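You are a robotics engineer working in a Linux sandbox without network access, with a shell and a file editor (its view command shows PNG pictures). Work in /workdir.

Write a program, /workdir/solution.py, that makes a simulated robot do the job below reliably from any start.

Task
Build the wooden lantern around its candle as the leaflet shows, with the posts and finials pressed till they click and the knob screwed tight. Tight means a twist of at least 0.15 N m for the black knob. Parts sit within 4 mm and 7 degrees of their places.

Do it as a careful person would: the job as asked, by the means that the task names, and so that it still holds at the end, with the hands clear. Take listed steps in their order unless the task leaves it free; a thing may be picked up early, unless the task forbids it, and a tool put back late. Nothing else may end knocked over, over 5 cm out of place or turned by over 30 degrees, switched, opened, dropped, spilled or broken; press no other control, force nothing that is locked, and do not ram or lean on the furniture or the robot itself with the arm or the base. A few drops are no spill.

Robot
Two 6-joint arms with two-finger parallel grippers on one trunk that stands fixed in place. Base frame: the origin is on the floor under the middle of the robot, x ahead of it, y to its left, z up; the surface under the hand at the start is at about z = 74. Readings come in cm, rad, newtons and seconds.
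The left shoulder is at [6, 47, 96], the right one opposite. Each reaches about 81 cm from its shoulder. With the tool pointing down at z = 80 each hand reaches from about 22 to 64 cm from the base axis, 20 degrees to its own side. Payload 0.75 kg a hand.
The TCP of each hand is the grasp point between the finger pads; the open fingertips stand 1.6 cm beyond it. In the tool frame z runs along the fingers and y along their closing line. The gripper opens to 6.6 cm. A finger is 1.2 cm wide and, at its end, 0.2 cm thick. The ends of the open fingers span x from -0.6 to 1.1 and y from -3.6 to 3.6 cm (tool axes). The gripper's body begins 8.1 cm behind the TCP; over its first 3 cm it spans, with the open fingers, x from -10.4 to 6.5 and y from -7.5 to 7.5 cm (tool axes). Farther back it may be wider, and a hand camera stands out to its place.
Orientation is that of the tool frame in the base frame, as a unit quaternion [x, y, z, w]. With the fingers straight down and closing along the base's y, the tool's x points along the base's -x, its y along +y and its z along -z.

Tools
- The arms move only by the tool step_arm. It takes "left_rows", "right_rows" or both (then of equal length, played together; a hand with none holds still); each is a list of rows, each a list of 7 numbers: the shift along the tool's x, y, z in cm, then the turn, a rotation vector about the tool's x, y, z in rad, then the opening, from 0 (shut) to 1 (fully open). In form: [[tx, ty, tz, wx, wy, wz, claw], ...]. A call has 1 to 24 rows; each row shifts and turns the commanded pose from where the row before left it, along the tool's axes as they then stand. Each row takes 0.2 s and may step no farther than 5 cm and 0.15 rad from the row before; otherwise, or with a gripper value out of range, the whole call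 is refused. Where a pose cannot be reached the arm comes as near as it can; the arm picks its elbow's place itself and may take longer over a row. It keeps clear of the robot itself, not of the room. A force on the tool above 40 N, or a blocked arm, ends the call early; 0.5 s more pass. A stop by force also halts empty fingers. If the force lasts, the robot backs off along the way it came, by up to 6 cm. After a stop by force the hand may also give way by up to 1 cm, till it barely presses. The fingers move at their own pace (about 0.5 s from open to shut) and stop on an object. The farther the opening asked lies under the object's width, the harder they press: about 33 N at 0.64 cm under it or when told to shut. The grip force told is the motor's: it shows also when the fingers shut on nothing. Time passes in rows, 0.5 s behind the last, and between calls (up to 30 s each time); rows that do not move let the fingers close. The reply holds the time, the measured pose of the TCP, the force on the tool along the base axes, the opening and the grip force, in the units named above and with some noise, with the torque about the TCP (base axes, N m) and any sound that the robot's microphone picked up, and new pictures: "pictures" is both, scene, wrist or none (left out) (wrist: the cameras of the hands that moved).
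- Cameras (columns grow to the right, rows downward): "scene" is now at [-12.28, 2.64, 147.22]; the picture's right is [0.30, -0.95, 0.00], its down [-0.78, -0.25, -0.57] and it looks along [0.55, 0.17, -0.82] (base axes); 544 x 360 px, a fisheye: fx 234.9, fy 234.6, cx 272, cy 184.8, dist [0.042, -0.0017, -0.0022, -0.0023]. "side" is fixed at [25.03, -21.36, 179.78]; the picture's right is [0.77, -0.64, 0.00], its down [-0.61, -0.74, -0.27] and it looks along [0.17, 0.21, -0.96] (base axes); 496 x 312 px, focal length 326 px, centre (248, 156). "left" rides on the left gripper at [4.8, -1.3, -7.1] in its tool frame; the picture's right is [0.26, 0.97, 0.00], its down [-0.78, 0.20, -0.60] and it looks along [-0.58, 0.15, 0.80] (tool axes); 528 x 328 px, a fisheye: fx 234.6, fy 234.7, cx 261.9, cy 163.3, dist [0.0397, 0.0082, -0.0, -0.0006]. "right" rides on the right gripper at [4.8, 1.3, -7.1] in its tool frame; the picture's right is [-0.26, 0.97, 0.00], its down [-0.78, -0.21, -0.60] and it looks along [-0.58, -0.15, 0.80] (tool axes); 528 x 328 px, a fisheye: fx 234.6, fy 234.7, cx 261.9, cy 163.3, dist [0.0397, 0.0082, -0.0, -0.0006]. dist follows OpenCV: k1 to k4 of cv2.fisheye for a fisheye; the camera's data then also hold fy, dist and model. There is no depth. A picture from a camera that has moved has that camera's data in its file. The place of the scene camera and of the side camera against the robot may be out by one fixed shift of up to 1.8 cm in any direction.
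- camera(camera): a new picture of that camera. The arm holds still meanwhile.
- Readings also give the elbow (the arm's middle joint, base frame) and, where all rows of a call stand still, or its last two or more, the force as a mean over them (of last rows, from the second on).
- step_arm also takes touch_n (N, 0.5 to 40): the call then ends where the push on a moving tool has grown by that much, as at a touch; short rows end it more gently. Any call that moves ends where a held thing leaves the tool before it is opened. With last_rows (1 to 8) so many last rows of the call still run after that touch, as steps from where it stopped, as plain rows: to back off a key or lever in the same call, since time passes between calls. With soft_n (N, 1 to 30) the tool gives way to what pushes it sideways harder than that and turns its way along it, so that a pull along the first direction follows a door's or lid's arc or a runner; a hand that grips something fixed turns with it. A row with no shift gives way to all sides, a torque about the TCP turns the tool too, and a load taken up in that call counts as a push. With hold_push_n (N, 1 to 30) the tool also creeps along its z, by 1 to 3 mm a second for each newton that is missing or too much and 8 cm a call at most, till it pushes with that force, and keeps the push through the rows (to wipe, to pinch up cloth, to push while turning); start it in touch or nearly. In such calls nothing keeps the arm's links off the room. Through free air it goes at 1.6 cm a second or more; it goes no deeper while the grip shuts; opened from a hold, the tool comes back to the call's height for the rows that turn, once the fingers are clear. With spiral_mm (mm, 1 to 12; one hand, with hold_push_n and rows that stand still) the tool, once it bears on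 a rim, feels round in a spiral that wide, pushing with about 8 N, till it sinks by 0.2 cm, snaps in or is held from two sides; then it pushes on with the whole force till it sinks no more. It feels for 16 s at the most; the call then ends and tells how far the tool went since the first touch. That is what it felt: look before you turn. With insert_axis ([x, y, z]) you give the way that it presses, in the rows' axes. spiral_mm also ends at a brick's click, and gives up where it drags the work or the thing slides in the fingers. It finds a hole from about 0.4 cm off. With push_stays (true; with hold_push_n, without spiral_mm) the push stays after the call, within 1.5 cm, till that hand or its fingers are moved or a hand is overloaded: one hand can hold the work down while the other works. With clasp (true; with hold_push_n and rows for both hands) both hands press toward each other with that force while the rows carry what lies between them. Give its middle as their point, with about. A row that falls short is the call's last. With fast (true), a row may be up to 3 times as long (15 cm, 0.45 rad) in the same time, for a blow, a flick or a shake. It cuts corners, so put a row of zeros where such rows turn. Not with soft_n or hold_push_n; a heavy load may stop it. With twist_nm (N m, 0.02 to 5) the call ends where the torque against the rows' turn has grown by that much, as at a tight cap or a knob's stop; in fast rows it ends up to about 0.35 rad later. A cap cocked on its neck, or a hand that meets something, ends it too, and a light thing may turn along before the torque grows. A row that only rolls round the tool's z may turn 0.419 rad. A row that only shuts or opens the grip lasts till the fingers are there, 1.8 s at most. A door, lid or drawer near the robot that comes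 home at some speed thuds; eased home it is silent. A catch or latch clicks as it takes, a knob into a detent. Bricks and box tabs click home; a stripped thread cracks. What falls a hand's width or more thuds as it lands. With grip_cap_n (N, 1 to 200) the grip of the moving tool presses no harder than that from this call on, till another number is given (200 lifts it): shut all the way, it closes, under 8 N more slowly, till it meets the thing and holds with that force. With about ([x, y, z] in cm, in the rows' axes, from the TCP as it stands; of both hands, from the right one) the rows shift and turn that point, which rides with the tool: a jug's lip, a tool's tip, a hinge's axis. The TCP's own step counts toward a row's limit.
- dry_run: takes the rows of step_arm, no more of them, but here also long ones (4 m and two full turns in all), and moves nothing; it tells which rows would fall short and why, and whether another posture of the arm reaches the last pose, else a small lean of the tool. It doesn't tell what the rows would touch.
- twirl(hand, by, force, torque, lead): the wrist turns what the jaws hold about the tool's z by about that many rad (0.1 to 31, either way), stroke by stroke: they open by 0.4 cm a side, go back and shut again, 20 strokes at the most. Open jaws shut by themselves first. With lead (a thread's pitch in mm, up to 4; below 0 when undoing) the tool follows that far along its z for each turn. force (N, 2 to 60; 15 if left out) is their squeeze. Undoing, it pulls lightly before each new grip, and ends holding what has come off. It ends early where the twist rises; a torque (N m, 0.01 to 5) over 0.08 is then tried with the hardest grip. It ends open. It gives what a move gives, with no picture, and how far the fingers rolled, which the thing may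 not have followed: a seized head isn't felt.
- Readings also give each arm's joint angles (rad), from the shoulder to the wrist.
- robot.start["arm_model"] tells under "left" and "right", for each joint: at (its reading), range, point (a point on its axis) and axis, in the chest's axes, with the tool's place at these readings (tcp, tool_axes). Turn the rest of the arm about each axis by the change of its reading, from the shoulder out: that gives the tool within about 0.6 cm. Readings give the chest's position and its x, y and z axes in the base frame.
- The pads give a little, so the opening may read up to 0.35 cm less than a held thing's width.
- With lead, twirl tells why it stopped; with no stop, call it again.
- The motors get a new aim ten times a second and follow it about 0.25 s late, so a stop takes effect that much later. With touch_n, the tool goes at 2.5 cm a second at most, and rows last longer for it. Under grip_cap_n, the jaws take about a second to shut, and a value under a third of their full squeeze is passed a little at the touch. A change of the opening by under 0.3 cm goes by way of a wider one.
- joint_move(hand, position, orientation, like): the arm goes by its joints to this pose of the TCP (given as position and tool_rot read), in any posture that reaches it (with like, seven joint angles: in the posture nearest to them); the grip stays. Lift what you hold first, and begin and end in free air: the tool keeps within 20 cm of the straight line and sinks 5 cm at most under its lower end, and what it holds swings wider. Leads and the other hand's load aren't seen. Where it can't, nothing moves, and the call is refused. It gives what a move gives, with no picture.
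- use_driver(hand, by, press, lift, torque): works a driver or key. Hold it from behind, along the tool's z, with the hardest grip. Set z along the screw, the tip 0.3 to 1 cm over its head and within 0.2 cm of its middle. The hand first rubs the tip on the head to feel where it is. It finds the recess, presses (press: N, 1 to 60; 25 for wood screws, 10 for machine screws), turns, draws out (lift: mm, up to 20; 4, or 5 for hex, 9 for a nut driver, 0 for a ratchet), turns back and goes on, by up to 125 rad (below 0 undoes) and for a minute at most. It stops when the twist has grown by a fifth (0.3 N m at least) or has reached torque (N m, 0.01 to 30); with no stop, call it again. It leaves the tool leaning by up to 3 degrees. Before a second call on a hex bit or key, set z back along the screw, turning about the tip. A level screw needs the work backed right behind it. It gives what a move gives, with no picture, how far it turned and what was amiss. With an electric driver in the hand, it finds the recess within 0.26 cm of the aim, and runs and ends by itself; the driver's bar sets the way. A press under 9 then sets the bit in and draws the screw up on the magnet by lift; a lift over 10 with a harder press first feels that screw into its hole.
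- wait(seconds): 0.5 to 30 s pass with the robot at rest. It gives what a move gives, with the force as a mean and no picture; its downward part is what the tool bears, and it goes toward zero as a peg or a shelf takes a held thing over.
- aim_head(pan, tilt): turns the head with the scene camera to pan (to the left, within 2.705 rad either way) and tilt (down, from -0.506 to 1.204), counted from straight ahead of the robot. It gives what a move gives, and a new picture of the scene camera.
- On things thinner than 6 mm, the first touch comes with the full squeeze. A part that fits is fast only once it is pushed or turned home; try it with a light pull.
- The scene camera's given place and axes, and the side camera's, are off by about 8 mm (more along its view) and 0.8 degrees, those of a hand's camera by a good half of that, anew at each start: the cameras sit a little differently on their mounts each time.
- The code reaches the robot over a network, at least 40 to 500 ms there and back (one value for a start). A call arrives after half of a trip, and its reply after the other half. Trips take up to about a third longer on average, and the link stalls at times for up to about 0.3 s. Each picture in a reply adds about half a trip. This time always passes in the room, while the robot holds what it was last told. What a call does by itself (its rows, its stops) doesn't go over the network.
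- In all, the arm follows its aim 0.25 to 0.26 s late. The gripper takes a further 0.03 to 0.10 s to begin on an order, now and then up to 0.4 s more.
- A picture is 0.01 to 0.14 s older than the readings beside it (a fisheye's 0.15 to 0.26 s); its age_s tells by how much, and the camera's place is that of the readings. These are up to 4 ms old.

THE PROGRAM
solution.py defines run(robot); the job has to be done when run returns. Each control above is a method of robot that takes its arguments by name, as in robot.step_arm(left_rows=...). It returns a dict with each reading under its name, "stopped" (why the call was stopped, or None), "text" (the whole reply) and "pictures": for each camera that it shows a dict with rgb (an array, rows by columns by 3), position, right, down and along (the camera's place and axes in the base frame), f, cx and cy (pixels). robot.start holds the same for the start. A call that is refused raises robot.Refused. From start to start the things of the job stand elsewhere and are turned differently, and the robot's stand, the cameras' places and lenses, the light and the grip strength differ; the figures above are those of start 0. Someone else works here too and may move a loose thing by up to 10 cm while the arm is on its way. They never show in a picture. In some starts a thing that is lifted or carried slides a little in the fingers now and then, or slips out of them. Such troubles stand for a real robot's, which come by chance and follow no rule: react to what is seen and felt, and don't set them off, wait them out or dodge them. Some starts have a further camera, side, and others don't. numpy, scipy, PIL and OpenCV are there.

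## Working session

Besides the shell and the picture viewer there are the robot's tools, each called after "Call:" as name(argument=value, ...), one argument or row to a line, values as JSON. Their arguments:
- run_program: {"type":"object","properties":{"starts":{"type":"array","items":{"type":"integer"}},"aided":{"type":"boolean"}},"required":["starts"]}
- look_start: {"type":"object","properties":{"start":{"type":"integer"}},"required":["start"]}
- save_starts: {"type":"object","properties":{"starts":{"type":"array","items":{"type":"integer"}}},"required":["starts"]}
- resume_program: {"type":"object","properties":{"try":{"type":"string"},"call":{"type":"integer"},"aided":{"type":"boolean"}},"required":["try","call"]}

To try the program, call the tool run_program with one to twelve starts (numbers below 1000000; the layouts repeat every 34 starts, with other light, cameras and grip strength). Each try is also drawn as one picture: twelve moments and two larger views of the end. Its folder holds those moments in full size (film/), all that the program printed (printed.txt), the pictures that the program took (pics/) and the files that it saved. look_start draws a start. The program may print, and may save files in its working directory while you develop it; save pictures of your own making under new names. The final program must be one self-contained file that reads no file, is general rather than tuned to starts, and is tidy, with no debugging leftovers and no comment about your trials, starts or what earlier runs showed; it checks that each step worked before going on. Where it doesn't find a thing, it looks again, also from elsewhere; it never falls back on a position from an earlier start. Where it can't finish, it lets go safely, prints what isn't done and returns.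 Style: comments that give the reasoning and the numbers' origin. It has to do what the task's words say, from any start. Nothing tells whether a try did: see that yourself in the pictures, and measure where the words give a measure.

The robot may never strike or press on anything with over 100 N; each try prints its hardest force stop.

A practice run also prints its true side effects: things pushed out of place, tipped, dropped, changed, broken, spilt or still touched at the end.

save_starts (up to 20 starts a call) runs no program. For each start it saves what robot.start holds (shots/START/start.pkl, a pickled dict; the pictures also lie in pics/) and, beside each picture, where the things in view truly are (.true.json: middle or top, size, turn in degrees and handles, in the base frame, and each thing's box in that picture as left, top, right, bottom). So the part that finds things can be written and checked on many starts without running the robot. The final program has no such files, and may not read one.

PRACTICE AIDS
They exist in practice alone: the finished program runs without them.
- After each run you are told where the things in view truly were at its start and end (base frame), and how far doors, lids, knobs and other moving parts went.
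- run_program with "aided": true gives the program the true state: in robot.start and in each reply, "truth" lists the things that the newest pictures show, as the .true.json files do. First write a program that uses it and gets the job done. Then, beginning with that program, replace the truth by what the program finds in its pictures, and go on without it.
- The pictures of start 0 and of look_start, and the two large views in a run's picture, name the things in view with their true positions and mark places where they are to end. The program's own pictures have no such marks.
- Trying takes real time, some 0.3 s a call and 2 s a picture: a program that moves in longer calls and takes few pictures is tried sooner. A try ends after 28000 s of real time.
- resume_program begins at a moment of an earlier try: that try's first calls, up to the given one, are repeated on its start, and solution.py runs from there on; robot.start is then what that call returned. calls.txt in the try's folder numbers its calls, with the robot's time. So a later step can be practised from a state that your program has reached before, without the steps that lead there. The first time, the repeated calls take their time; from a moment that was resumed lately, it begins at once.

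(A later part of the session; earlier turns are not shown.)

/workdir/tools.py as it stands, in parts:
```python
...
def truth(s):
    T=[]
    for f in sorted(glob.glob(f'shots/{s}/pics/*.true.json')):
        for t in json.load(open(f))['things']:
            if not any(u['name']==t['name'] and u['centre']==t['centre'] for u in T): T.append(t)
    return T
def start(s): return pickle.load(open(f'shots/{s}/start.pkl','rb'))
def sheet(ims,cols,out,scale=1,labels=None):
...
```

```bash
cd /workdir; mkdir -p exp; cat > exp/base0.py <<'E'
import numpy as np, pickle, time, os, sys
from scipy.spatial.transform import Rotation as Rot
def rz(a): return Rot.from_rotvec([0,0,a]).as_matrix()
def rv(v): return Rot.from_rotvec(v).as_matrix()
DOWN=np.diag([-1.,1,-1])
LOG=[]
class Bot:
    def __init__(s,robot):
        s.r=robot; s.last=robot.start; LOG.append(('start',{},robot.start))
        s.cmd={h:s.meas(h) for h in('left','right')}; s.grip={'left':1.,'right':1.}
    def meas(s,h): return np.array(s.last[h+'_position']),Rot.from_quat(s.last[h+'_tool_rot']).as_matrix()
    def call(s,name,**k):
        t=time.time(); r=getattr(s.r,name)(**k); 
        LOG.append((name,k,r))
        if 'left_position' in r: s.last=r
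        print(f'[{len(LOG)-1}] {name} real {time.time()-t:.1f}s t={r.get("time")} stopped={r.get("stopped")}')
        return r
    def move(s,h,p,R=None,grip=None,step=3.,astep=.14,pictures='none',hold=0,**k):
        p0,R0=s.cmd[h]; R=R0 if R is None else R; p=np.array(p,float)
        if grip is not None: s.grip[h]=grip
        w=Rot.from_matrix(R0.T@R).as_rotvec()
        n=int(max(1,np.ceil(np.linalg.norm(p-p0)/step),np.ceil(np.linalg.norm(w)/astep)))
        rows=[];Rc=R0
        for i in range(n):
            rows.append([float(x) for x in [*(Rc.T@(p-p0)/n),*(w/n),s.grip[h]]]); Rc=Rc@rv(w/n)
        rows+=[[0,0,0,0,0,0,s.grip[h]]]*hold
        while rows:
            r=s.call('step_arm',**{h+'_rows':rows[:24]},pictures=pictures if len(rows)<=24 else 'none',**k); rows=rows[24:]
        s.cmd[h]=(p,R); pm,Rm=s.meas(h)
        print('   ',h,'cmd',np.round(p,2),'err',np.round(pm-p,2),np.round(np.degrees(Rot.from_matrix(Rm@R.T).as_rotvec()),1),'F',r[h+'_ft_force'],'gap',r[h+'_finger_gap'],r[h+'_finger_force'])
        return r
    def look(s,h,target,dist,along,up_roll=0):
        pass
def save(): pickle.dump(LOG,open('log.pkl','wb'))
E
cat exp/base0.py > solution.py; cat >> solution.py <<'E'
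def run(robot):
    print(os.getcwd(), [a for a in dir(robot) if not a.startswith('_')])
    b=Bot(robot)
    try:
        r=b.move('left',[33,11,110]); print(r['text'])
        r=b.move('left',[33,11,110]); 
        r=b.move('left',[33,11,110]); 
        r=b.move('left',[30,45,112])
        r=b.move('right',[36,-21,112])
        r=b.move('right',[25,-45,112])
        r=b.call('aim_head',pan=0.,tilt=.85); print(r['text'])
        # leaflet
        T=rv([0,-0.75,0])
        for y,z,x in [(-6,97,52),(5,100,60),(-15,100,60),(-15,90,57),(4,90,57)]:
            b.move('right',[x,y,z],T@DOWN,pictures='wrist',hold=2)
        b.move('right',[45,-10,100],T@DOWN)
        b.move('right',[52,-7,84],DOWN,pictures='both',hold=2)
        b.move('right',[50,-7,79],DOWN,pictures='wrist',hold=2)
        b.move('right',[50,-7,92],DOWN)
        b.move('right',[46,-28,88],DOWN,pictures='wrist',hold=2)
        b.move('right',[42,-28,86],DOWN,pictures='wrist',hold=2)
        b.move('right',[60,-39,88],DOWN)
        b.move('right',[61,-40,80],DOWN,pictures='wrist',hold=2)
        b.move('right',[60,-39,88],DOWN)
        b.move('right',[46,-44,88],DOWN)
        b.move('right',[46,-44,79],DOWN,pictures='wrist',hold=2)
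        b.move('right',[46,-44,79],DOWN,pictures='wrist',hold=2,grip=.5)
        b.move('right',[46,-44,79],DOWN,pictures='wrist',hold=2,grip=.25)
        r=b.move('right',[46,-44,79],DOWN,pictures='wrist',hold=2,grip=0); print(r['text'])
        b.move('right',[40,-44,100],DOWN,grip=1)
        b.move('left',[40,18,100],DOWN)
        b.move('left',[40,18,93],DOWN,pictures='wrist',hold=2)
        b.move('left',[40,31,93],DOWN,pictures='wrist',hold=2)
        b.move('left',[30,31,93],DOWN,pictures='wrist',hold=2)
        b.move('left',[30,24,84],rv([0,-.4,0])@DOWN,pictures='wrist',hold=2)
        b.move('left',[30,24,95],DOWN)
        b.move('left',[36,4,95],DOWN)
        b.move('left',[36,4,80],DOWN,pictures='wrist',hold=2)
        b.move('left',[36,4,100],DOWN)
    finally: save()
E
```

```text
(no output)
```

Call:
run_program(
  starts=[0],
  aided=true,
)

```text
start 0: the program ran to its end; ended at 70 s after 36 calls; force stops 0; side effects: none; picture: runs/003_start0/film.png
truly, at the start (base frame, cm): lantern base middle [54.4, -6.9, 75.3], turned -86.0 degrees; candle dish middle [63.7, -39.1, 74.7], turned -91.0 degrees; battery candle middle [66.8, -32.2, 78.4], turned -176.0 degrees; cross panel middle [41.4, 31.3, 80.9], turned -91.0 degrees; cross panel middle [46.6, 31.3, 80.9], turned -91.0 degrees; cross panel middle [51.8, 31.2, 80.9], turned -91.0 degrees; cross panel middle [57.0, 31.2, 80.9], turned -91.0 degrees; roof plate middle [45.5, -28.2, 79.6], turned -32.0 degrees; large roof block middle [29.8, -14.6, 74.6], turned 75.0 degrees; medium roof block middle [47.1, -43.8, 75.1], turned -52.0 degrees; small roof block middle [49.2, -18.2, 74.6], turned 28.0 degrees; white bead middle [44.3, 4.8, 74.9], turned 149.0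 degrees; corner post middle [41.3, 18.3, 82.0], turned -91.0 degrees; corner post middle [46.5, 18.3, 82.0], turned -91.0 degrees; corner post middle [51.7, 18.2, 82.0], turned -91.0 degrees; corner post middle [56.9, 18.2, 82.0], turned -91.0 degrees
truly, at the end (base frame, cm): lantern base middle [54.4, -6.9, 75.3], turned -86.0 degrees; candle dish middle [63.7, -39.1, 74.7], turned -91.0 degrees; battery candle middle [66.8, -32.2, 78.4], turned -176.0 degrees; cross panel middle [41.4, 31.3, 80.9], turned -91.0 degrees; cross panel middle [46.6, 31.3, 80.9], turned -91.0 degrees; cross panel middle [51.8, 31.2, 80.9], turned -91.0 degrees; cross panel middle [57.0, 31.2, 80.9], turned -91.0 degrees; roof plate middle [45.5, -28.2, 79.6], turned -32.0 degrees; large roof block middle [29.8, -14.6, 74.6], turned 75.0 degrees; medium roof block middle [47.1, -43.8, 75.1], turned -52.0 degrees; small roof block middle [49.2, -18.2, 74.6], turned 28.0 degrees; white bead middle [44.3, 4.8, 74.9], turned 149.0 degrees; corner post middle [41.3, 18.3, 82.0], turned -91.0 degrees; corner post middle [46.5, 18.3, 82.0], turned -91.0 degrees; corner post middle [51.7, 18.2, 82.0], turned -91.0 degrees; corner post middle [56.9, 18.2, 82.0], turned -91.0 degrees
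.1, 2.1] gap 1.69 0.1
[26] step_arm real 2.3s t=49.2 stopped=None
    right cmd [ 46. -44.  79.] err [-4.39 -6.09 -1.59] [ 0.8 -0.2 -0.2] F [0.8, 0.2, 2.9] gap 0.02 26.2
time: 49.2
left_position: [29.95, 45.06, 111.71]
left_tool_rot: [0.002, 1.0, 0.001, -0.006]
left_ft_force: [0.9, 0.1, 0.7]
left_mean force: [0.81, -0.25, -0.04]
left_torque: [-0.02, 0.0, -0.01]
left_finger_gap: 6.61
left_finger_force: 0.0
left_joint angles: [0.082, -0.367, 0.0, 1.752, 0.0, 1.77, 0.079]
left_elbow: [0.56, 47.22, 126.02]
right_position: [41.61, -50.09, 77.41]
right_tool_rot: [0.002, 1.0, 0.007, 0.002]
right_ft_force: [0.8, 0.2, 2.9]
right_mean force: [0.73, -0.17, 2.34]
right_torque: [0.01, 0.14, 0.02]
right_finger_gap: 0.02
right_finger_force: 26.2
right_joint angles: [-0.094, 0.408, 0.0, 2.075, 0.023, 0.654, -0.112]
right_elbow: [23.25, -48.72, 121.36]
right joints allow a turn about the tool's z of: [3.142, -2.967]
chest position: [0.01, -0.01, 96.01]
chest axes: [[1.0, 0.0, 0.0], [0.0, 1.0, 0.0], [0.0, 0.0, 1.0]]
head pan, tilt: [0.002, 0.848]
[27] step_arm real 2.0s t=51.5 stopped=None
    right cmd [ 40. -44. 100.] err [-4.72 -6.16 -2.51] [ 1.1  1.  -0.1] F [0.1, -0.5, -3.9] gap 6.59 0.1
[28] step_arm real 2.6s t=54.4 stopped=None
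    left cmd [ 40.  18. 100.] err [-0.19  0.2   0.06] [ 0.1  0.3 -0.3] F [-5.2, 5.1, -0.9] gap 6.61 0.0
[29] step_arm real 2.3s t=56.0 stopped=None
    left cmd [40. 18. 93.] err [ 0.18 -0.04  0.5 ] [-0.3 -0.5 -0.1] F [0.4, -0.1, 1.8] gap 6.61 0.1
[30] step_arm real 3.0s t=58.1 stopped=None
    left cmd [40. 31. 93.] err [ 0.03 -0.27 -0.44] [ 0.   0.8 -0.1] F [6.3, -3.7, 0.2] gap 6.61 0.0
[31] step_arm real 2.5s t=60.0 stopped=None
    left cmd [30. 31. 93.] err [ 0.1  -0.14 -0.14] [ 0.   0.5 -0.2] F [5.8, -3.2, -0.6] gap 6.61 0.0
[32] step_arm real 3.0s t=61.9 stopped=None
    left cmd [30. 24. 84.] err [ 0.28 -0.31  0.36] [-0.9 -0.6  0.2] F [0.6, -0.8, 3.4] gap 6.61 0.0
[33] step_arm real 1.3s t=63.4 stopped=None
    left cmd [30. 24. 95.] err [-0.06  0.06 -0.6 ] [ 0.3  0.2 -0.2] F [0.2, 0.7, -2.7] gap 6.61 0.0
[34] step_arm real 2.3s t=65.4 stopped=None
    left cmd [36.  4. 95.] err [-0.03  0.17  0.02] [-0.2 -0.1  0. ] F [-5.4, 8.2, -1.8] gap 6.61 0.1
[35] step_arm real 2.9s t=67.4 stopped=None
    left cmd [36.  4. 80.] err [ 0.29 -0.24  0.4 ] [-0.3 -0.3  0.2] F [-2.5, 2.6, 2.0] gap 6.61 0.1
[36] step_arm real 1.6s t=69.5 stopped=None
    left cmd [ 36.   4. 100.] err [-0.06 -0.15 -1.4 ] [ 1.1  0.8 -0.1] F [0.3, -1.3, -3.3] gap 6.61 0.0
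```

```bash
cd /workdir; ls runs/003_start0 runs/003_start0/* | head -100 | tr '\n' ' '; grep -E '^\[|cmd' runs/003_start0/printed.txt | head -52; head -1 runs/003_start0/printed.txt; head -5 runs/003_start0/calls.txt | cut -c1-200
```

```text
runs/003_start0/calls.txt runs/003_start0/film.png runs/003_start0/log.pkl runs/003_start0/printed.txt runs/003_start0/solution.py  runs/003_start0: calls.txt film film.png log.pkl pics printed.txt solution.py  runs/003_start0/film: 00_0s.png 01_6s.png 02_11s.png 03_24s.png 04_28s.png 05_34s.png 06_40s.png 07_46s.png 08_52s.png 09_63s.png 10_70s.png 11_70s.png  runs/003_start0/pics: 000_left.json 000_left.png 000_right.json 000_right.png 000_scene.json 000_scene.png 000_side.json 000_side.png 008_scene.json 008_scene.png 009_right.json 009_right.png 010_right.json 010_right.png 012_right.json 012_right.png 013_right.json 013_right.png 014_right.json 014_right.png 017_right.json 017_right.png 017_scene.json 017_scene.png 018_right.json 018_right.png 020_right.json 020_right.png 022_right.json 022_right.png 024_right.json 024_right.png 028_right.json 028_right.png 029_right.json 029_right.png 031_right.json 031_right.png 032_right.json 032_right.png 036_left.json 036_left.png 037_left.json 037_left.png 039_left.json 039_left.png 040_left.json 040_left.png 044_left.json 044_left.png [1] step_arm real 1.3s t=1.4 stopped=None
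    left cmd [ 33.  11. 110.] err [0.   0.22 0.09] [-0.1 -0.2 -0. ] F [-5.4, 6.4, -4.3] gap 6.61 0.0
[2] step_arm real 0.7s t=2.3 stopped=None
    left cmd [ 33.  11. 110.] err [-0.03  0.19  0.19] [-0.1 -0.2 -0. ] F [-5.0, 7.2, -5.8] gap 6.61 0.1
[3] step_arm real 0.9s t=3.1 stopped=None
    left cmd [ 33.  11. 110.] err [-0.03  0.18  0.2 ] [-0.1 -0.2 -0. ] F [-5.8, 7.3, -4.7] gap 6.61 0.1
[4] step_arm real 2.4s t=6.2 stopped=None
    left cmd [ 30.  45. 112.] err [ 0.24 -0.08 -0.19] [-0.8 -0.1  0. ] F [4.9, -0.3, 3.4] gap 6.61 0.1
[5] step_arm real 1.6s t=7.4 stopped=None
    right cmd [ 36. -21. 112.] err [-0.05 -0.15  0.03] [ 0.2 -0.2  0. ] F [-5.1, -4.1, -4.8] gap 6.61 0.1
[6] step_arm real 1.6s t=9.9 stopped=None
    right cmd [ 25. -45. 112.] err [ 0.26  0.06 -0.04] [ 0.8 -0.3 -0. ] F [3.7, 1.6, 2.0] gap 6.61 0.0
[7] aim_head real 2.2s t=11.2 stopped=None
[8] step_arm real 5.0s t=15.7 stopped=None
    right cmd [52. -6. 97.] err [ 0.06 -0.2   0.11] [ 0.2  0.3 -0.2] F [-6.4, -8.9, -0.5] gap 6.61 0.1
[9] step_arm real 2.4s t=17.1 stopped=None
    right cmd [ 60.   5. 100.] err [-4.35 -6.52 -1.57] [ 0.2  0.  -0.4] F [-4.1, -5.9, -1.0] gap 6.61 0.1
[10] step_arm real 3.1s t=19.8 stopped=None
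    right cmd [ 60. -15. 100.] err [-4.57 -6.29 -2.68] [-0.5  1.  -0.3] F [6.9, 5.8, -0.6] gap 6.61 0.0
[11] step_arm real 2.4s t=21.7 stopped=None
    right cmd [ 57. -15.  90.] err [-4.46 -6.37 -1.13] [ 0.4 -0.4 -0.3] F [0.2, 0.2, 1.5] gap 6.61 0.1
[12] step_arm real 3.1s t=24.2 stopped=None
    right cmd [57.  4. 90.] err [-4.63 -6.52 -1.53] [-0.1 -0.1 -0. ] F [-6.4, -9.5, 0.3] gap 6.61 0.0
[13] step_arm real 1.5s t=26.3 stopped=None
    right cmd [ 45. -10. 100.] err [-4.41 -6.23 -2.12] [-0.3  0.  -0.2] F [4.8, 4.6, -0.8] gap 6.61 0.1
[14] step_arm real 3.2s t=28.5 stopped=None
    right cmd [52. -7. 84.] err [-4.54 -6.45 -1.52] [0.2 0.  0.1] F [-7.5, -5.3, 0.9] gap 6.61 0.0
[15] step_arm real 2.6s t=30.1 stopped=None
    right cmd [50. -7. 79.] err [-4.25 -6.24 -1.25] [ 0.3 -0.3  0.3] F [0.7, 1.0, 2.5] gap 6.61 0.1
[16] step_arm real 1.4s t=31.8 stopped=None
    right cmd [50. -7. 92.] err [-4.79 -6.55 -3.1 ] [-0.9  1.3  0.2] F [2.0, 1.7, -3.6] gap 6.61 0.1
[17] step_arm real 3.2s t=34.4 stopped=None
    right cmd [ 46. -28.  88.] err [-4.58 -6.21 -2.22] [0.1 0.9 0. ] F [6.3, 1.9, -1.3] gap 6.61 0.1
[18] step_arm real 2.7s t=35.9 stopped=None
    right cmd [ 42. -28.  86.] err [-4.54 -6.33 -1.98] [0.2 0.8 0.2] F [6.8, 2.4, -1.8] gap 6.61 0.1
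[19] step_arm real 1.8s t=38.2 stopped=None
    right cmd [ 60. -39.  88.] err [-4.81 -6.14 -1.8 ] [ 0.8  0.2 -0.1] F [-7.3, -0.2, 0.6] gap 6.61 0.0
[20] step_arm real 2.4s t=39.8 stopped=None
    right cmd [ 61. -40.  80.] err [-4.84 -5.86 -1.81] [0.7 0.7 0.1] F [-5.8, -0.5, 2.3] gap 6.61 0.1
[21] step_arm real 0.8s t=41.1 stopped=None
    right cmd [ 60. -39.  88.] err [-4.9  -6.3  -3.26] [0.7 1.8 0.1] F [1.8, -0.7, -4.1] gap 6.61 0.1
[22] step_arm real 1.5s t=42.7 stopped=None
    right cmd [ 46. -44.  88.] err [-4.59 -6.11 -2.27] [0.9 1.  0.1] F [6.0, 0.1, -2.7] gap 6.61 0.0
[23] step_arm real 2.3s t=44.4 stopped=None
    right cmd [ 46. -44.  79.] err [-4.34 -6.13 -1.46] [ 0.8 -0.3 -0.2] F [1.1, 0.2, 2.2] gap 6.61 0.1
[24] step_arm real 2.9s t=46.2 stopped=None
    right cmd [ 46. -44.  79.] err [-4.36 -6.1  -1.56] [ 0.8 -0.2 -0.2] F [0.3, -0.5, 3.3] gap 3.3 0.1
[25] step_arm real 2.4s t=47.7 stopped=None
    right cmd [ 46. -44.  79.] err [-4.37 -6.09 -1.57] [ 0.8 -0.2 -0.2] F [0.7, -1.1, 2.1] gap 1.69 0.1
[26] step_arm real 2.3s t=49.2 stopped=None
    right cmd [ 46. -44.  79.] err [-4.39 -6.09 -1.59] [ 0.8 -0.2 -0.2] F [0.8, 0.2, 2.9] gap 0.02 26.2
[27] step_arm real 2.0s t=51.5 stopped=None
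/workdir/runs/003_start0 ['Refused', 'start']
1 1.4 s step_arm
2 2.3 s step_arm
3 3.1 s step_arm
4 6.2 s step_arm
5 7.4 s step_arm
```

```bash
cd /workdir; python3 -c "
from tools import *
d='runs/003_start0/pics/'
ims=[Image.open(d+f'{n}_right.png').rotate(180) for n in ['009','010','012','013','014','017']]
sheet(ims,3,'v/a.png',1.2)
ims=[Image.open(d+f'{n}.png') for n in ['018_right','020_right','022_right','024_right','028_right','029_right','031_right','032_right','036_left','037_left','040_left','044_left']]
sheet(ims,3,'v/b.png',1.2)
L=pickle.load(open('runs/003_start0/log.pkl','rb'))
print(L[9][2]['text'][-700:]); print(L[9][2].keys())
"
```

```text
0.082, -0.363, 0.0, 1.749, 0.0, 1.768, 0.079]
left_elbow: [0.87, 47.46, 126.33]
right_position: [55.65, -1.52, 98.43]
right_tool_rot: [0.004, 0.93, 0.0, 0.366]
right_ft_force: [-4.1, -5.9, -1.0]
right_torque: [0.08, -0.16, 0.09]
right_finger_gap: 6.61
right_finger_force: 0.1
right_joint angles: [0.901, 1.044, 0.0, 0.29, -0.585, 1.333, 0.909]
right_elbow: [23.86, -24.33, 106.06]
right hand out of reach, approached as far as the arm can: row 3 (row 3: the arm is stretched; short by 2.5 cm and 0.0 rad)
right joints allow a turn about the tool's z of: [2.094, -3.84]
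chest position: [0.01, -0.01, 96.01]
chest axes: [[1.0, 0.0, 0.0], [0.0, 1.0, 0.0], [0.0, 0.0, 1.0]]
head pan, tilt: [0.002, 0.848]
dict_keys(['stopped', 'text', 'time', 'left_position', 'left_tool_rot', 'left_ft_force', 'left_torque', 'left_finger_gap', 'left_finger_force', 'left_joint angles', 'left_elbow', 'right_position', 'right_tool_rot', 'right_ft_force', 'right_torque', 'right_finger_gap', 'right_finger_force', 'right_joint angles', 'right_elbow', 'right hand out of reach, approached as far as the arm can', "right joints allow a turn about the tool's z of", 'chest position', 'chest axes', 'head pan, tilt', 'truth', 'pictures'])
```

View /workdir/v/a.png

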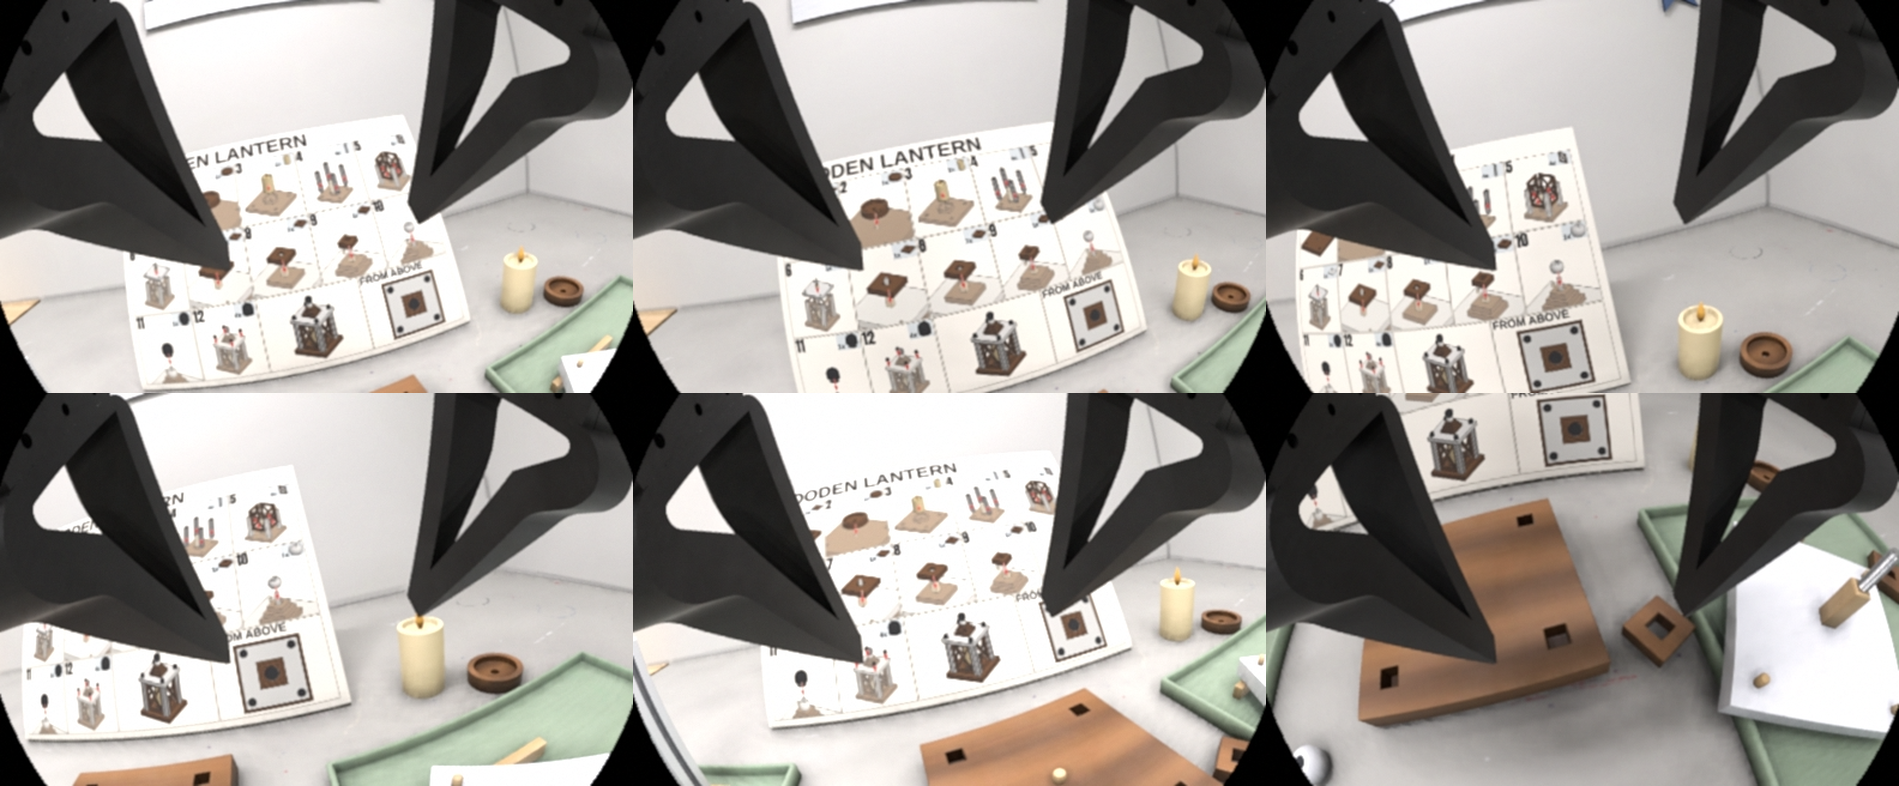

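View /workdir/v/b.png

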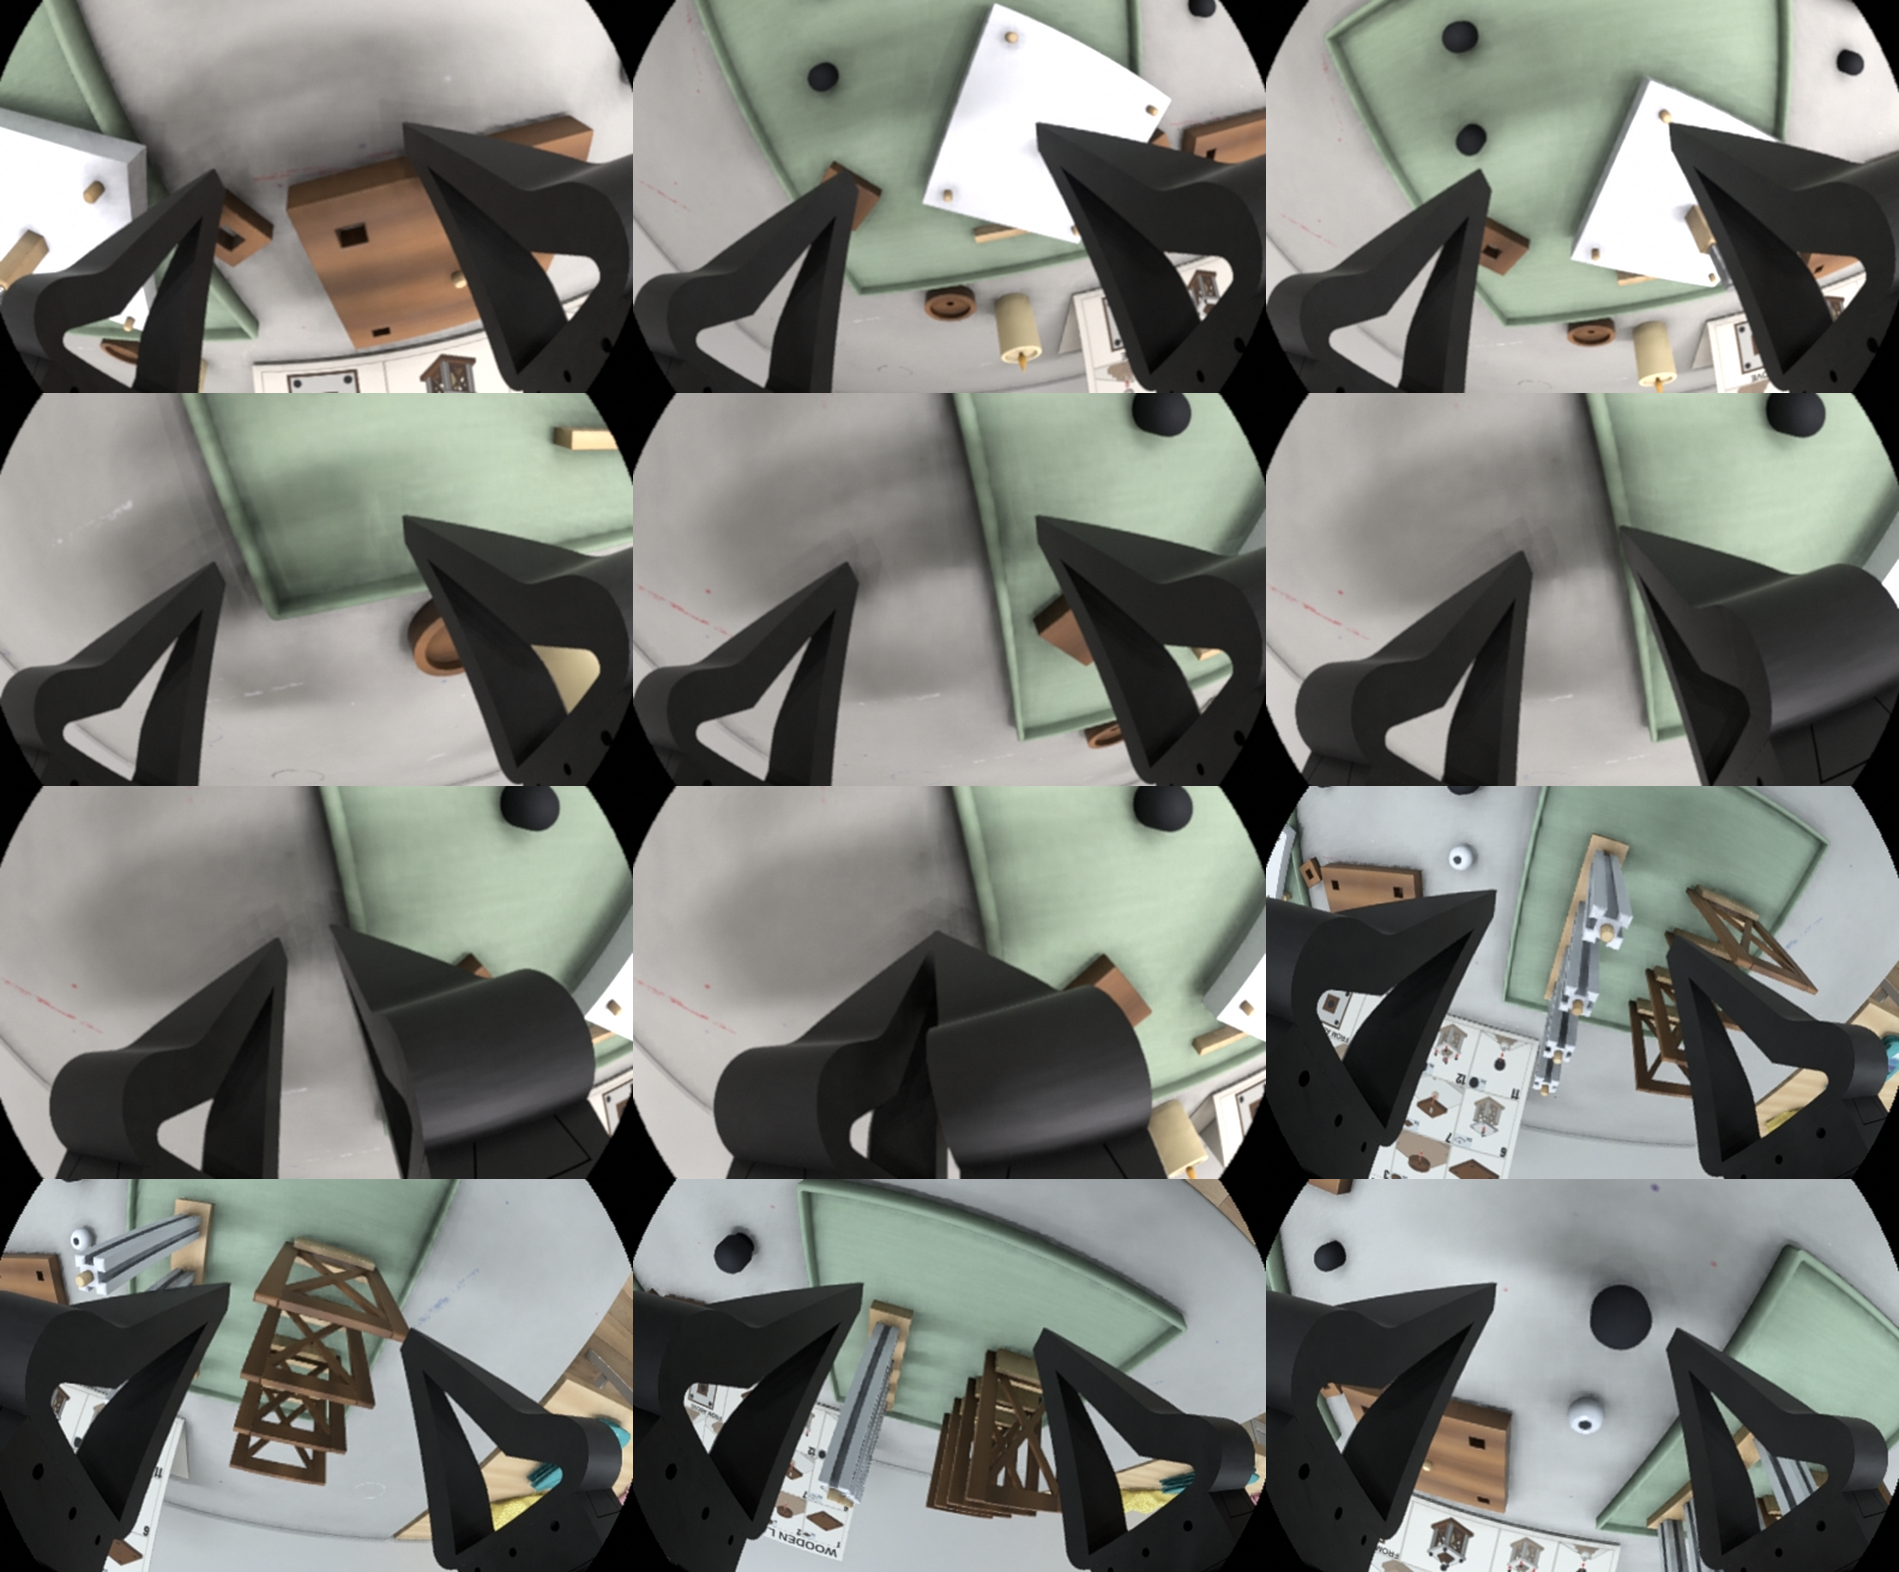

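```bash
cd /workdir
cat > kin.py <<'E'
import numpy as np
from scipy.spatial.transform import Rotation as Rot
def rv(v): return Rot.from_rotvec(v).as_matrix()
def lg(R): return Rot.from_matrix(R).as_rotvec()
def Rx(a): c,s=np.cos(a),np.sin(a); return np.array([[1,0,0],[0,c,-s],[0,s,c]])
def Ry(a): c,s=np.cos(a),np.sin(a); return np.array([[c,0,s],[0,1,0],[-s,0,c]])
def Rz(a): c,s=np.cos(a),np.sin(a); return np.array([[c,-s,0],[s,c,0],[0,0,1]])
IDX=[0,1,3,4,5,6]
class Model:
    def __init__(s,m,chest=(0,0,96.)):
        s.at=np.array(m['at'])[IDX]; s.pt=np.array(m['point'])[IDX]+chest; s.ax=np.array(m['axis'])[IDX]; s.ax/=np.linalg.norm(s.ax,axis=1)[:,None]
        s.p=np.array(m['tcp'])+chest; U,_,V=np.linalg.svd(np.array(m['tool_axes']).T); s.R=U@V
    def fk(s,q,full=False):
        R=np.eye(3);t=np.zeros(3);P=[];A=[]
        for i in range(6):
            P.append(R@s.pt[i]+t);A.append(R@s.ax[i])
            Ri=rv(s.ax[i]*(q[i]-s.at[i])); t=t+R@(s.pt[i]-Ri@s.pt[i]); R=R@Ri
        p=R@s.p+t
        if full: return p,R@s.R,np.array(P),np.array(A)
        return p,R@s.R
    def jac(s,q):
        p,R,P,A=s.fk(q,True); return np.r_[np.cross(A,p-P).T,A.T]
    def ik(s,p,R,q):
        q=np.array(q,float)
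        for _ in range(20):
            p0,R0=s.fk(q); e=np.r_[p-p0,lg(R@R0.T)]
            q+=np.linalg.solve(s.jac(q),e)
            if np.abs(e).max()<1e-7: break
        return q
E
python3 -c "
from kin import *
import pickle
np.set_printoptions(precision=3,suppress=True,linewidth=200)
L=pickle.load(open('runs/003_start0/log.pkl','rb'))
st=L[0][2]
for h in ('left','right'):
  M=Model(st['arm_model'][h]); print(h,'zero',*M.fk(np.zeros(6),True),sep='\n')
  p=np.array(st[h+'_position']);R=Rot.from_quat(st[h+'_tool_rot']).as_matrix(); qp=M.at
  for i,(n,k,r) in enumerate(L[1:],1):
    if h+'_rows' not in k: continue
    if h=='right' and i>8: break
    for row in k[h+'_rows']: p=p+R@row[:3]; R=R@rv(row[3:6])
    q=np.array(r[h+'_joint angles'])[IDX]; pf,Rf=M.fk(q)
    qc=M.ik(p,R,q)
    print(i,'fk-meas',pf-r[h+'_position'],'move',q-qp,'q-qc',q-qc); qp=q
"
```

```text
left
zero
[ 11.943  47.003 175.971]
[[ 1.     0.001 -0.001]
 [-0.001  1.    -0.   ]
 [ 0.001  0.     1.   ]]
[[  6.     47.     91.2  ]
 [  6.     47.     96.   ]
 [ 11.953  46.999 125.998]
 [ 11.948  46.996 145.998]
 [ 11.95   47.001 155.998]
 [ 11.946  47.001 166.469]]
[[ 0.  0. -1.]
 [-0.  1.  0.]
 [-0.  1.  0.]
 [ 0.  0. -1.]
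 [-0.  1.  0.]
 [ 0.  0. -1.]]
1 fk-meas [0.016 0.004 0.008] move [ 0.007  0.016 -0.416 -0.002  0.397  0.008] q-qc [-0.002 -0.009  0.011 -0.002 -0.004 -0.001]
2 fk-meas [ 0.051  0.029 -0.037] move [ 0.     0.002 -0.005  0.     0.004  0.   ] q-qc [-0.002 -0.007  0.006 -0.002  0.    -0.001]
3 fk-meas [-0.021 -0.015 -0.047] move [0.002 0.    0.    0.    0.    0.   ] q-qc [-0.    -0.007  0.006 -0.002  0.    -0.001]
4 fk-meas [-0.021 -0.003  0.023] move [-0.841 -0.727  0.817  0.002 -0.098 -0.84 ] q-qc [-0.008  0.004  0.002  0.013 -0.01  -0.005]
28 fk-meas [-0.029  0.012 -0.011] move [ 0.619  0.664 -0.381  0.002 -0.284  0.618] q-qc [-0.001 -0.006  0.008  0.002  0.005 -0.005]
29 fk-meas [ 0.01   0.025 -0.021] move [-0.002  0.049  0.149  0.    -0.213  0.   ] q-qc [-0.003 -0.005 -0.009  0.002  0.006 -0.005]
30 fk-meas [-0.059  0.016  0.035] move [-0.26  -0.198  0.323  0.005 -0.103 -0.262] q-qc [ 0.003  0.016 -0.007  0.007  0.005 -0.001]
31 fk-meas [-0.04  -0.001 -0.014] move [ 0.145 -0.272  0.328 -0.002 -0.063  0.143] q-qc [ 0.     0.011 -0.006  0.005  0.002 -0.006]
32 fk-meas [-0.013 -0.002 -0.004] move [ 0.367  0.206  0.178 -0.654 -0.552  0.91 ] q-qc [-0.001 -0.006 -0.005 -0.006 -0.005  0.009]
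33 fk-meas [-0.007  0.017 -0.002] move [-0.191 -0.099 -0.358  0.649  0.625 -0.73 ] q-qc [ 0.     0.009  0.011 -0.001 -0.013 -0.002]
34 fk-meas [-0.033  0.011 -0.041] move [ 0.196  0.631 -0.965  0.002  0.326  0.199] q-qc [-0.002 -0.009  0.017  0.001 -0.009 -0.001]
35 fk-meas [-0.015  0.008  0.021] move [ 0.     0.163  0.206 -0.002 -0.377  0.003] q-qc [-0.002 -0.001 -0.013 -0.001  0.005  0.003]
36 fk-meas [ 0.006  0.045 -0.027] move [ 0.003 -0.123 -0.396  0.002  0.554 -0.001] q-qc [ 0.001  0.024  0.006  0.001 -0.004  0.001]
right
zero
[ 11.94  -46.998 175.968]
[[ 1.    -0.001 -0.001]
 [ 0.001  1.     0.   ]
 [ 0.001 -0.     1.   ]]
[[  6.    -47.     91.19 ]
 [  6.    -47.     96.   ]
 [ 11.955 -47.002 125.995]
 [ 11.951 -47.    146.   ]
 [ 11.948 -47.006 155.996]
 [ 11.945 -46.997 166.477]]
[[ 0.  0.  1.]
 [-0.  1.  0.]
 [-0.  1.  0.]
 [-0. -0.  1.]
 [-0.  1. -0.]
 [ 0.  0.  1.]]
5 fk-meas [0.006 0.001 0.017] move [ 0.     0.026 -0.242  0.001  0.211 -0.   ] q-qc [-0.002 -0.008  0.009  0.    -0.006 -0.002]
6 fk-meas [-0.008 -0.011 -0.043] move [-0.609 -0.681  0.697  0.003 -0.021 -0.608] q-qc [-0.011  0.004  0.     0.012 -0.01  -0.008]
8 fk-meas [-0.042  0.043  0.043] move [ 0.796  1.154 -0.761 -0.682 -0.801  1.06 ] q-qc [-0.003 -0.004  0.001  0.007  0.003 -0.001]
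```

```bash
cd /workdir; cat > kin.py <<'E'
import numpy as np
from scipy.spatial.transform import Rotation as Rot
def rv(v): return Rot.from_rotvec(v).as_matrix()
def lg(R): return Rot.from_matrix(R).as_rotvec()
def Rx(a): c,s=np.cos(a),np.sin(a); return np.array([[1,0,0],[0,c,-s],[0,s,c]])
def Ry(a): c,s=np.cos(a),np.sin(a); return np.array([[c,0,s],[0,1,0],[-s,0,c]])
def Rz(a): c,s=np.cos(a),np.sin(a); return np.array([[c,-s,0],[s,c,0],[0,0,1]])
def wrap(a): return (a+np.pi)%(2*np.pi)-np.pi
DOWN=np.diag([-1.,1,-1])
IDX=[0,1,3,4,5,6]
UP=np.array([5.95,0,30.]); L1=np.linalg.norm(UP); A1=np.arctan2(UP[0],UP[2]); L2=30.; L3=19.97
LO=np.array([-3.05,-1.81,.035,-3.05,-1.83,-3.05]); HI=np.array([3.05,1.22,3.10,3.05,2.19,3.05])
SH={'left':np.array([6,47,96.]),'right':np.array([6,-47,96.])}
SG={'left':np.array([-1,1,1,-1,1,-1.]),'right':np.ones(6)}
def fk(h,q,full=False):
    R0=Rz(q[0]);R1=R0@Ry(q[1]);R2=R1@Ry(q[2]);R3=R2@Rz(q[3]);R4=R3@Ry(q[4]);R=R4@Rz(q[5])
    e=SH[h]+R1@UP;w=e+R2[:,2]*L2;p=w+R[:,2]*L3
    if full: return p,R,np.array([SH[h],SH[h],e,w,w,w]),np.array([[0,0,1],R0[:,1],R0[:,1],R2[:,2],R3[:,1],R[:,2]])
    return p,R
def jac(h,q):
    p,R,P,A=fk(h,q,True); return np.r_[np.cross(A,p-P).T,A.T]
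def ik(h,p,R,near=None):
    w=p-R[:,2]*L3-SH[h]; d=np.linalg.norm(w); c=(d*d-L1*L1-L2*L2)/(2*L1*L2)
    if abs(c)>1: return None
    b=np.arccos(c); q0=np.arctan2(w[1],w[0]); q1=np.arctan2(np.hypot(w[0],w[1]),w[2])-np.arctan2(L2*np.sin(b),L1+L2*c)-A1; q2=b+A1
    M=(Rz(q0)@Ry(q1+q2)).T@R
    q4=np.arccos(np.clip(M[2,2],-1,1)); q3=np.arctan2(M[1,2],M[0,2]); q5=np.arctan2(M[2,1],-M[2,0])
    S=[np.array([q0,q1,q2,q3,q4,q5]),np.array([q0,q1,q2,wrap(q3+np.pi),-q4,wrap(q5+np.pi)])]
    if near is None: near=np.array([0,0,0,0,1,0])
    S.sort(key=lambda q:np.abs(q-near)[3:].sum())
    for q in S:
        if (q>=LO).all() and (q<=HI).all(): return q
    return None
def pose(r,h): return np.array(r[h+'_position']),Rot.from_quat(r[h+'_tool_rot']).as_matrix()
def joints(r,h): return np.array(r[h+'_joint angles'])[IDX]*SG[h]
def aim(az,tilt,roll=0.): return Rz(az)@Ry(-tilt)@DOWN@Rz(roll)
E
cat kin.py > exp/base1.py; cat >> exp/base1.py <<'E'
import pickle,time,os
np.set_printoptions(precision=3,suppress=True,linewidth=200)
LOG=[]
class Bot:
    def __init__(s,robot):
        s.r=robot; s.last=robot.start; LOG.append(('start',{},robot.start,None))
        s.cmd={h:pose(s.last,h) for h in SH}; s.grip={'left':1.,'right':1.}
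        s.qc={h:ik(h,*s.cmd[h],joints(s.last,h)) for h in SH}
    def q(s,h): return ik(h,*pose(s.last,h),joints(s.last,h))
    def call(s,name,tag=None,**k):
        r=getattr(s.r,name)(**k)
        if 'left_position' in r: s.last=r
        LOG.append((name,k,r,dict(tag=tag,qc=dict(s.qc))))
        ex=[l for l in r['text'].split('\n') if not l.startswith(('time','left_','right_','chest','head pan')) and 'joints allow' not in l]
        if ex or r.get('stopped'): print(f'[{len(LOG)-1}] {name} {tag} stopped={r.get("stopped")}',ex)
        return r
    def play(s,h,Q,pictures='none',tag=None,**k):
        rows=[];p0,R0=s.cmd[h]
        for q in Q:
            p,R=fk(h,q); rows.append([float(x) for x in [*(R0.T@(p-p0)),*lg(R0.T@R),s.grip[h]]]); p0,R0=p,R
        s.cmd[h]=(p0,R0); s.qc[h]=np.array(Q[-1])
        while rows:
            r=s.call('step_arm',tag=tag,**{h+'_rows':rows[:24]},pictures=pictures if len(rows)<=24 else 'none',**k); rows=rows[24:]
        return r
    def move(s,h,p,R=None,grip=None,step=3.5,astep=.14,hold=0,joint=False,**k):
        p0,R0=s.cmd[h]; R=R0 if R is None else R; p=np.array(p,float)
        if grip is not None: s.grip[h]=grip
        q0=s.qc[h]; q1=ik(h,p,R,None if joint else q0)
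        if q1 is None: print('UNREACHABLE',h,p); return
        if joint:
            P=[fk(h,q0+(q1-q0)*t) for t in np.linspace(0,1,41)]
            n=int(np.ceil(max(max(np.linalg.norm(a[0]-b[0])/step,np.linalg.norm(lg(a[1].T@b[1]))/astep) for a,b in zip(P,P[1:]))*40+1e-6))
            Q=[q0+(q1-q0)*(i+1)/n for i in range(n)]
        else:
            w=lg(R0.T@R); n=int(max(1,np.ceil(np.linalg.norm(p-p0)/step),np.ceil(np.linalg.norm(w)/astep))); Q=[]
            for i in range(n):
                q0=ik(h,p0+(p-p0)*(i+1)/n,R0@rv(w*(i+1)/n),q0)
                if q0 is None: print('PATH FAIL'); return s.move(h,p,R,step=step,hold=hold,joint=True,**k)
                Q.append(q0)
        return s.play(h,Q+[Q[-1]]*hold,**k)
    def settle(s,h,p,R,n=2,**k):
        s.move(h,p,R); qt=ik(h,np.array(p,float),R,s.qc[h])
        for i in range(n): r=s.play(h,[s.qc[h]+qt-s.q(h)]*2,**(k if i==n-1 else {}))
        return r
    def view(s,h,target,az,tilt,d,roll=0,**k):
        R=aim(az,tilt,roll); return s.move(h,np.array(target)-R@[-1.5,0,d],R,hold=2,pictures='wrist',**k)
def save(): pickle.dump(LOG,open('log.pkl','wb'))
E
cp exp/base1.py solution.py; cat >> solution.py <<'E'
def run(robot):
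    b=Bot(robot)
    try:
        b.move('left',[33,11,108]); b.move('left',[30,45,108])
        b.move('right',[36,-21,110]); b.move('right',[30,-40,108])
        rng=np.random.default_rng(0)
        for h,p,R in [('right',[36,-10,100],aim(.8,0)),('right',[45,-10,88],aim(.8,.6)),('left',[36,5,104],aim(-.9,.5))]:
            b.move(h,p,R,hold=3); q0=b.qc[h].copy()
            for sg in (1,-1):
                for k in range(1,7): b.play(h,[b.qc[h]+sg*.005],tag='stair')
                b.play(h,[b.qc[h]],tag='rest')
                b.play(h,[b.qc[h]]*8,tag='rest8')
                b.play(h,[b.qc[h]+sg*.01*i for i in (1,2,3)],tag='ramp')
                b.play(h,[b.qc[h]]*8,tag='rest8')
            for k in range(4): b.play(h,[q0+rng.normal(0,.015,6)]*2,tag='rand')
            b.move(h,[30,-40 if h=='right' else 40,108],DOWN)
    finally: save()
E
```

```text
(no output)
```

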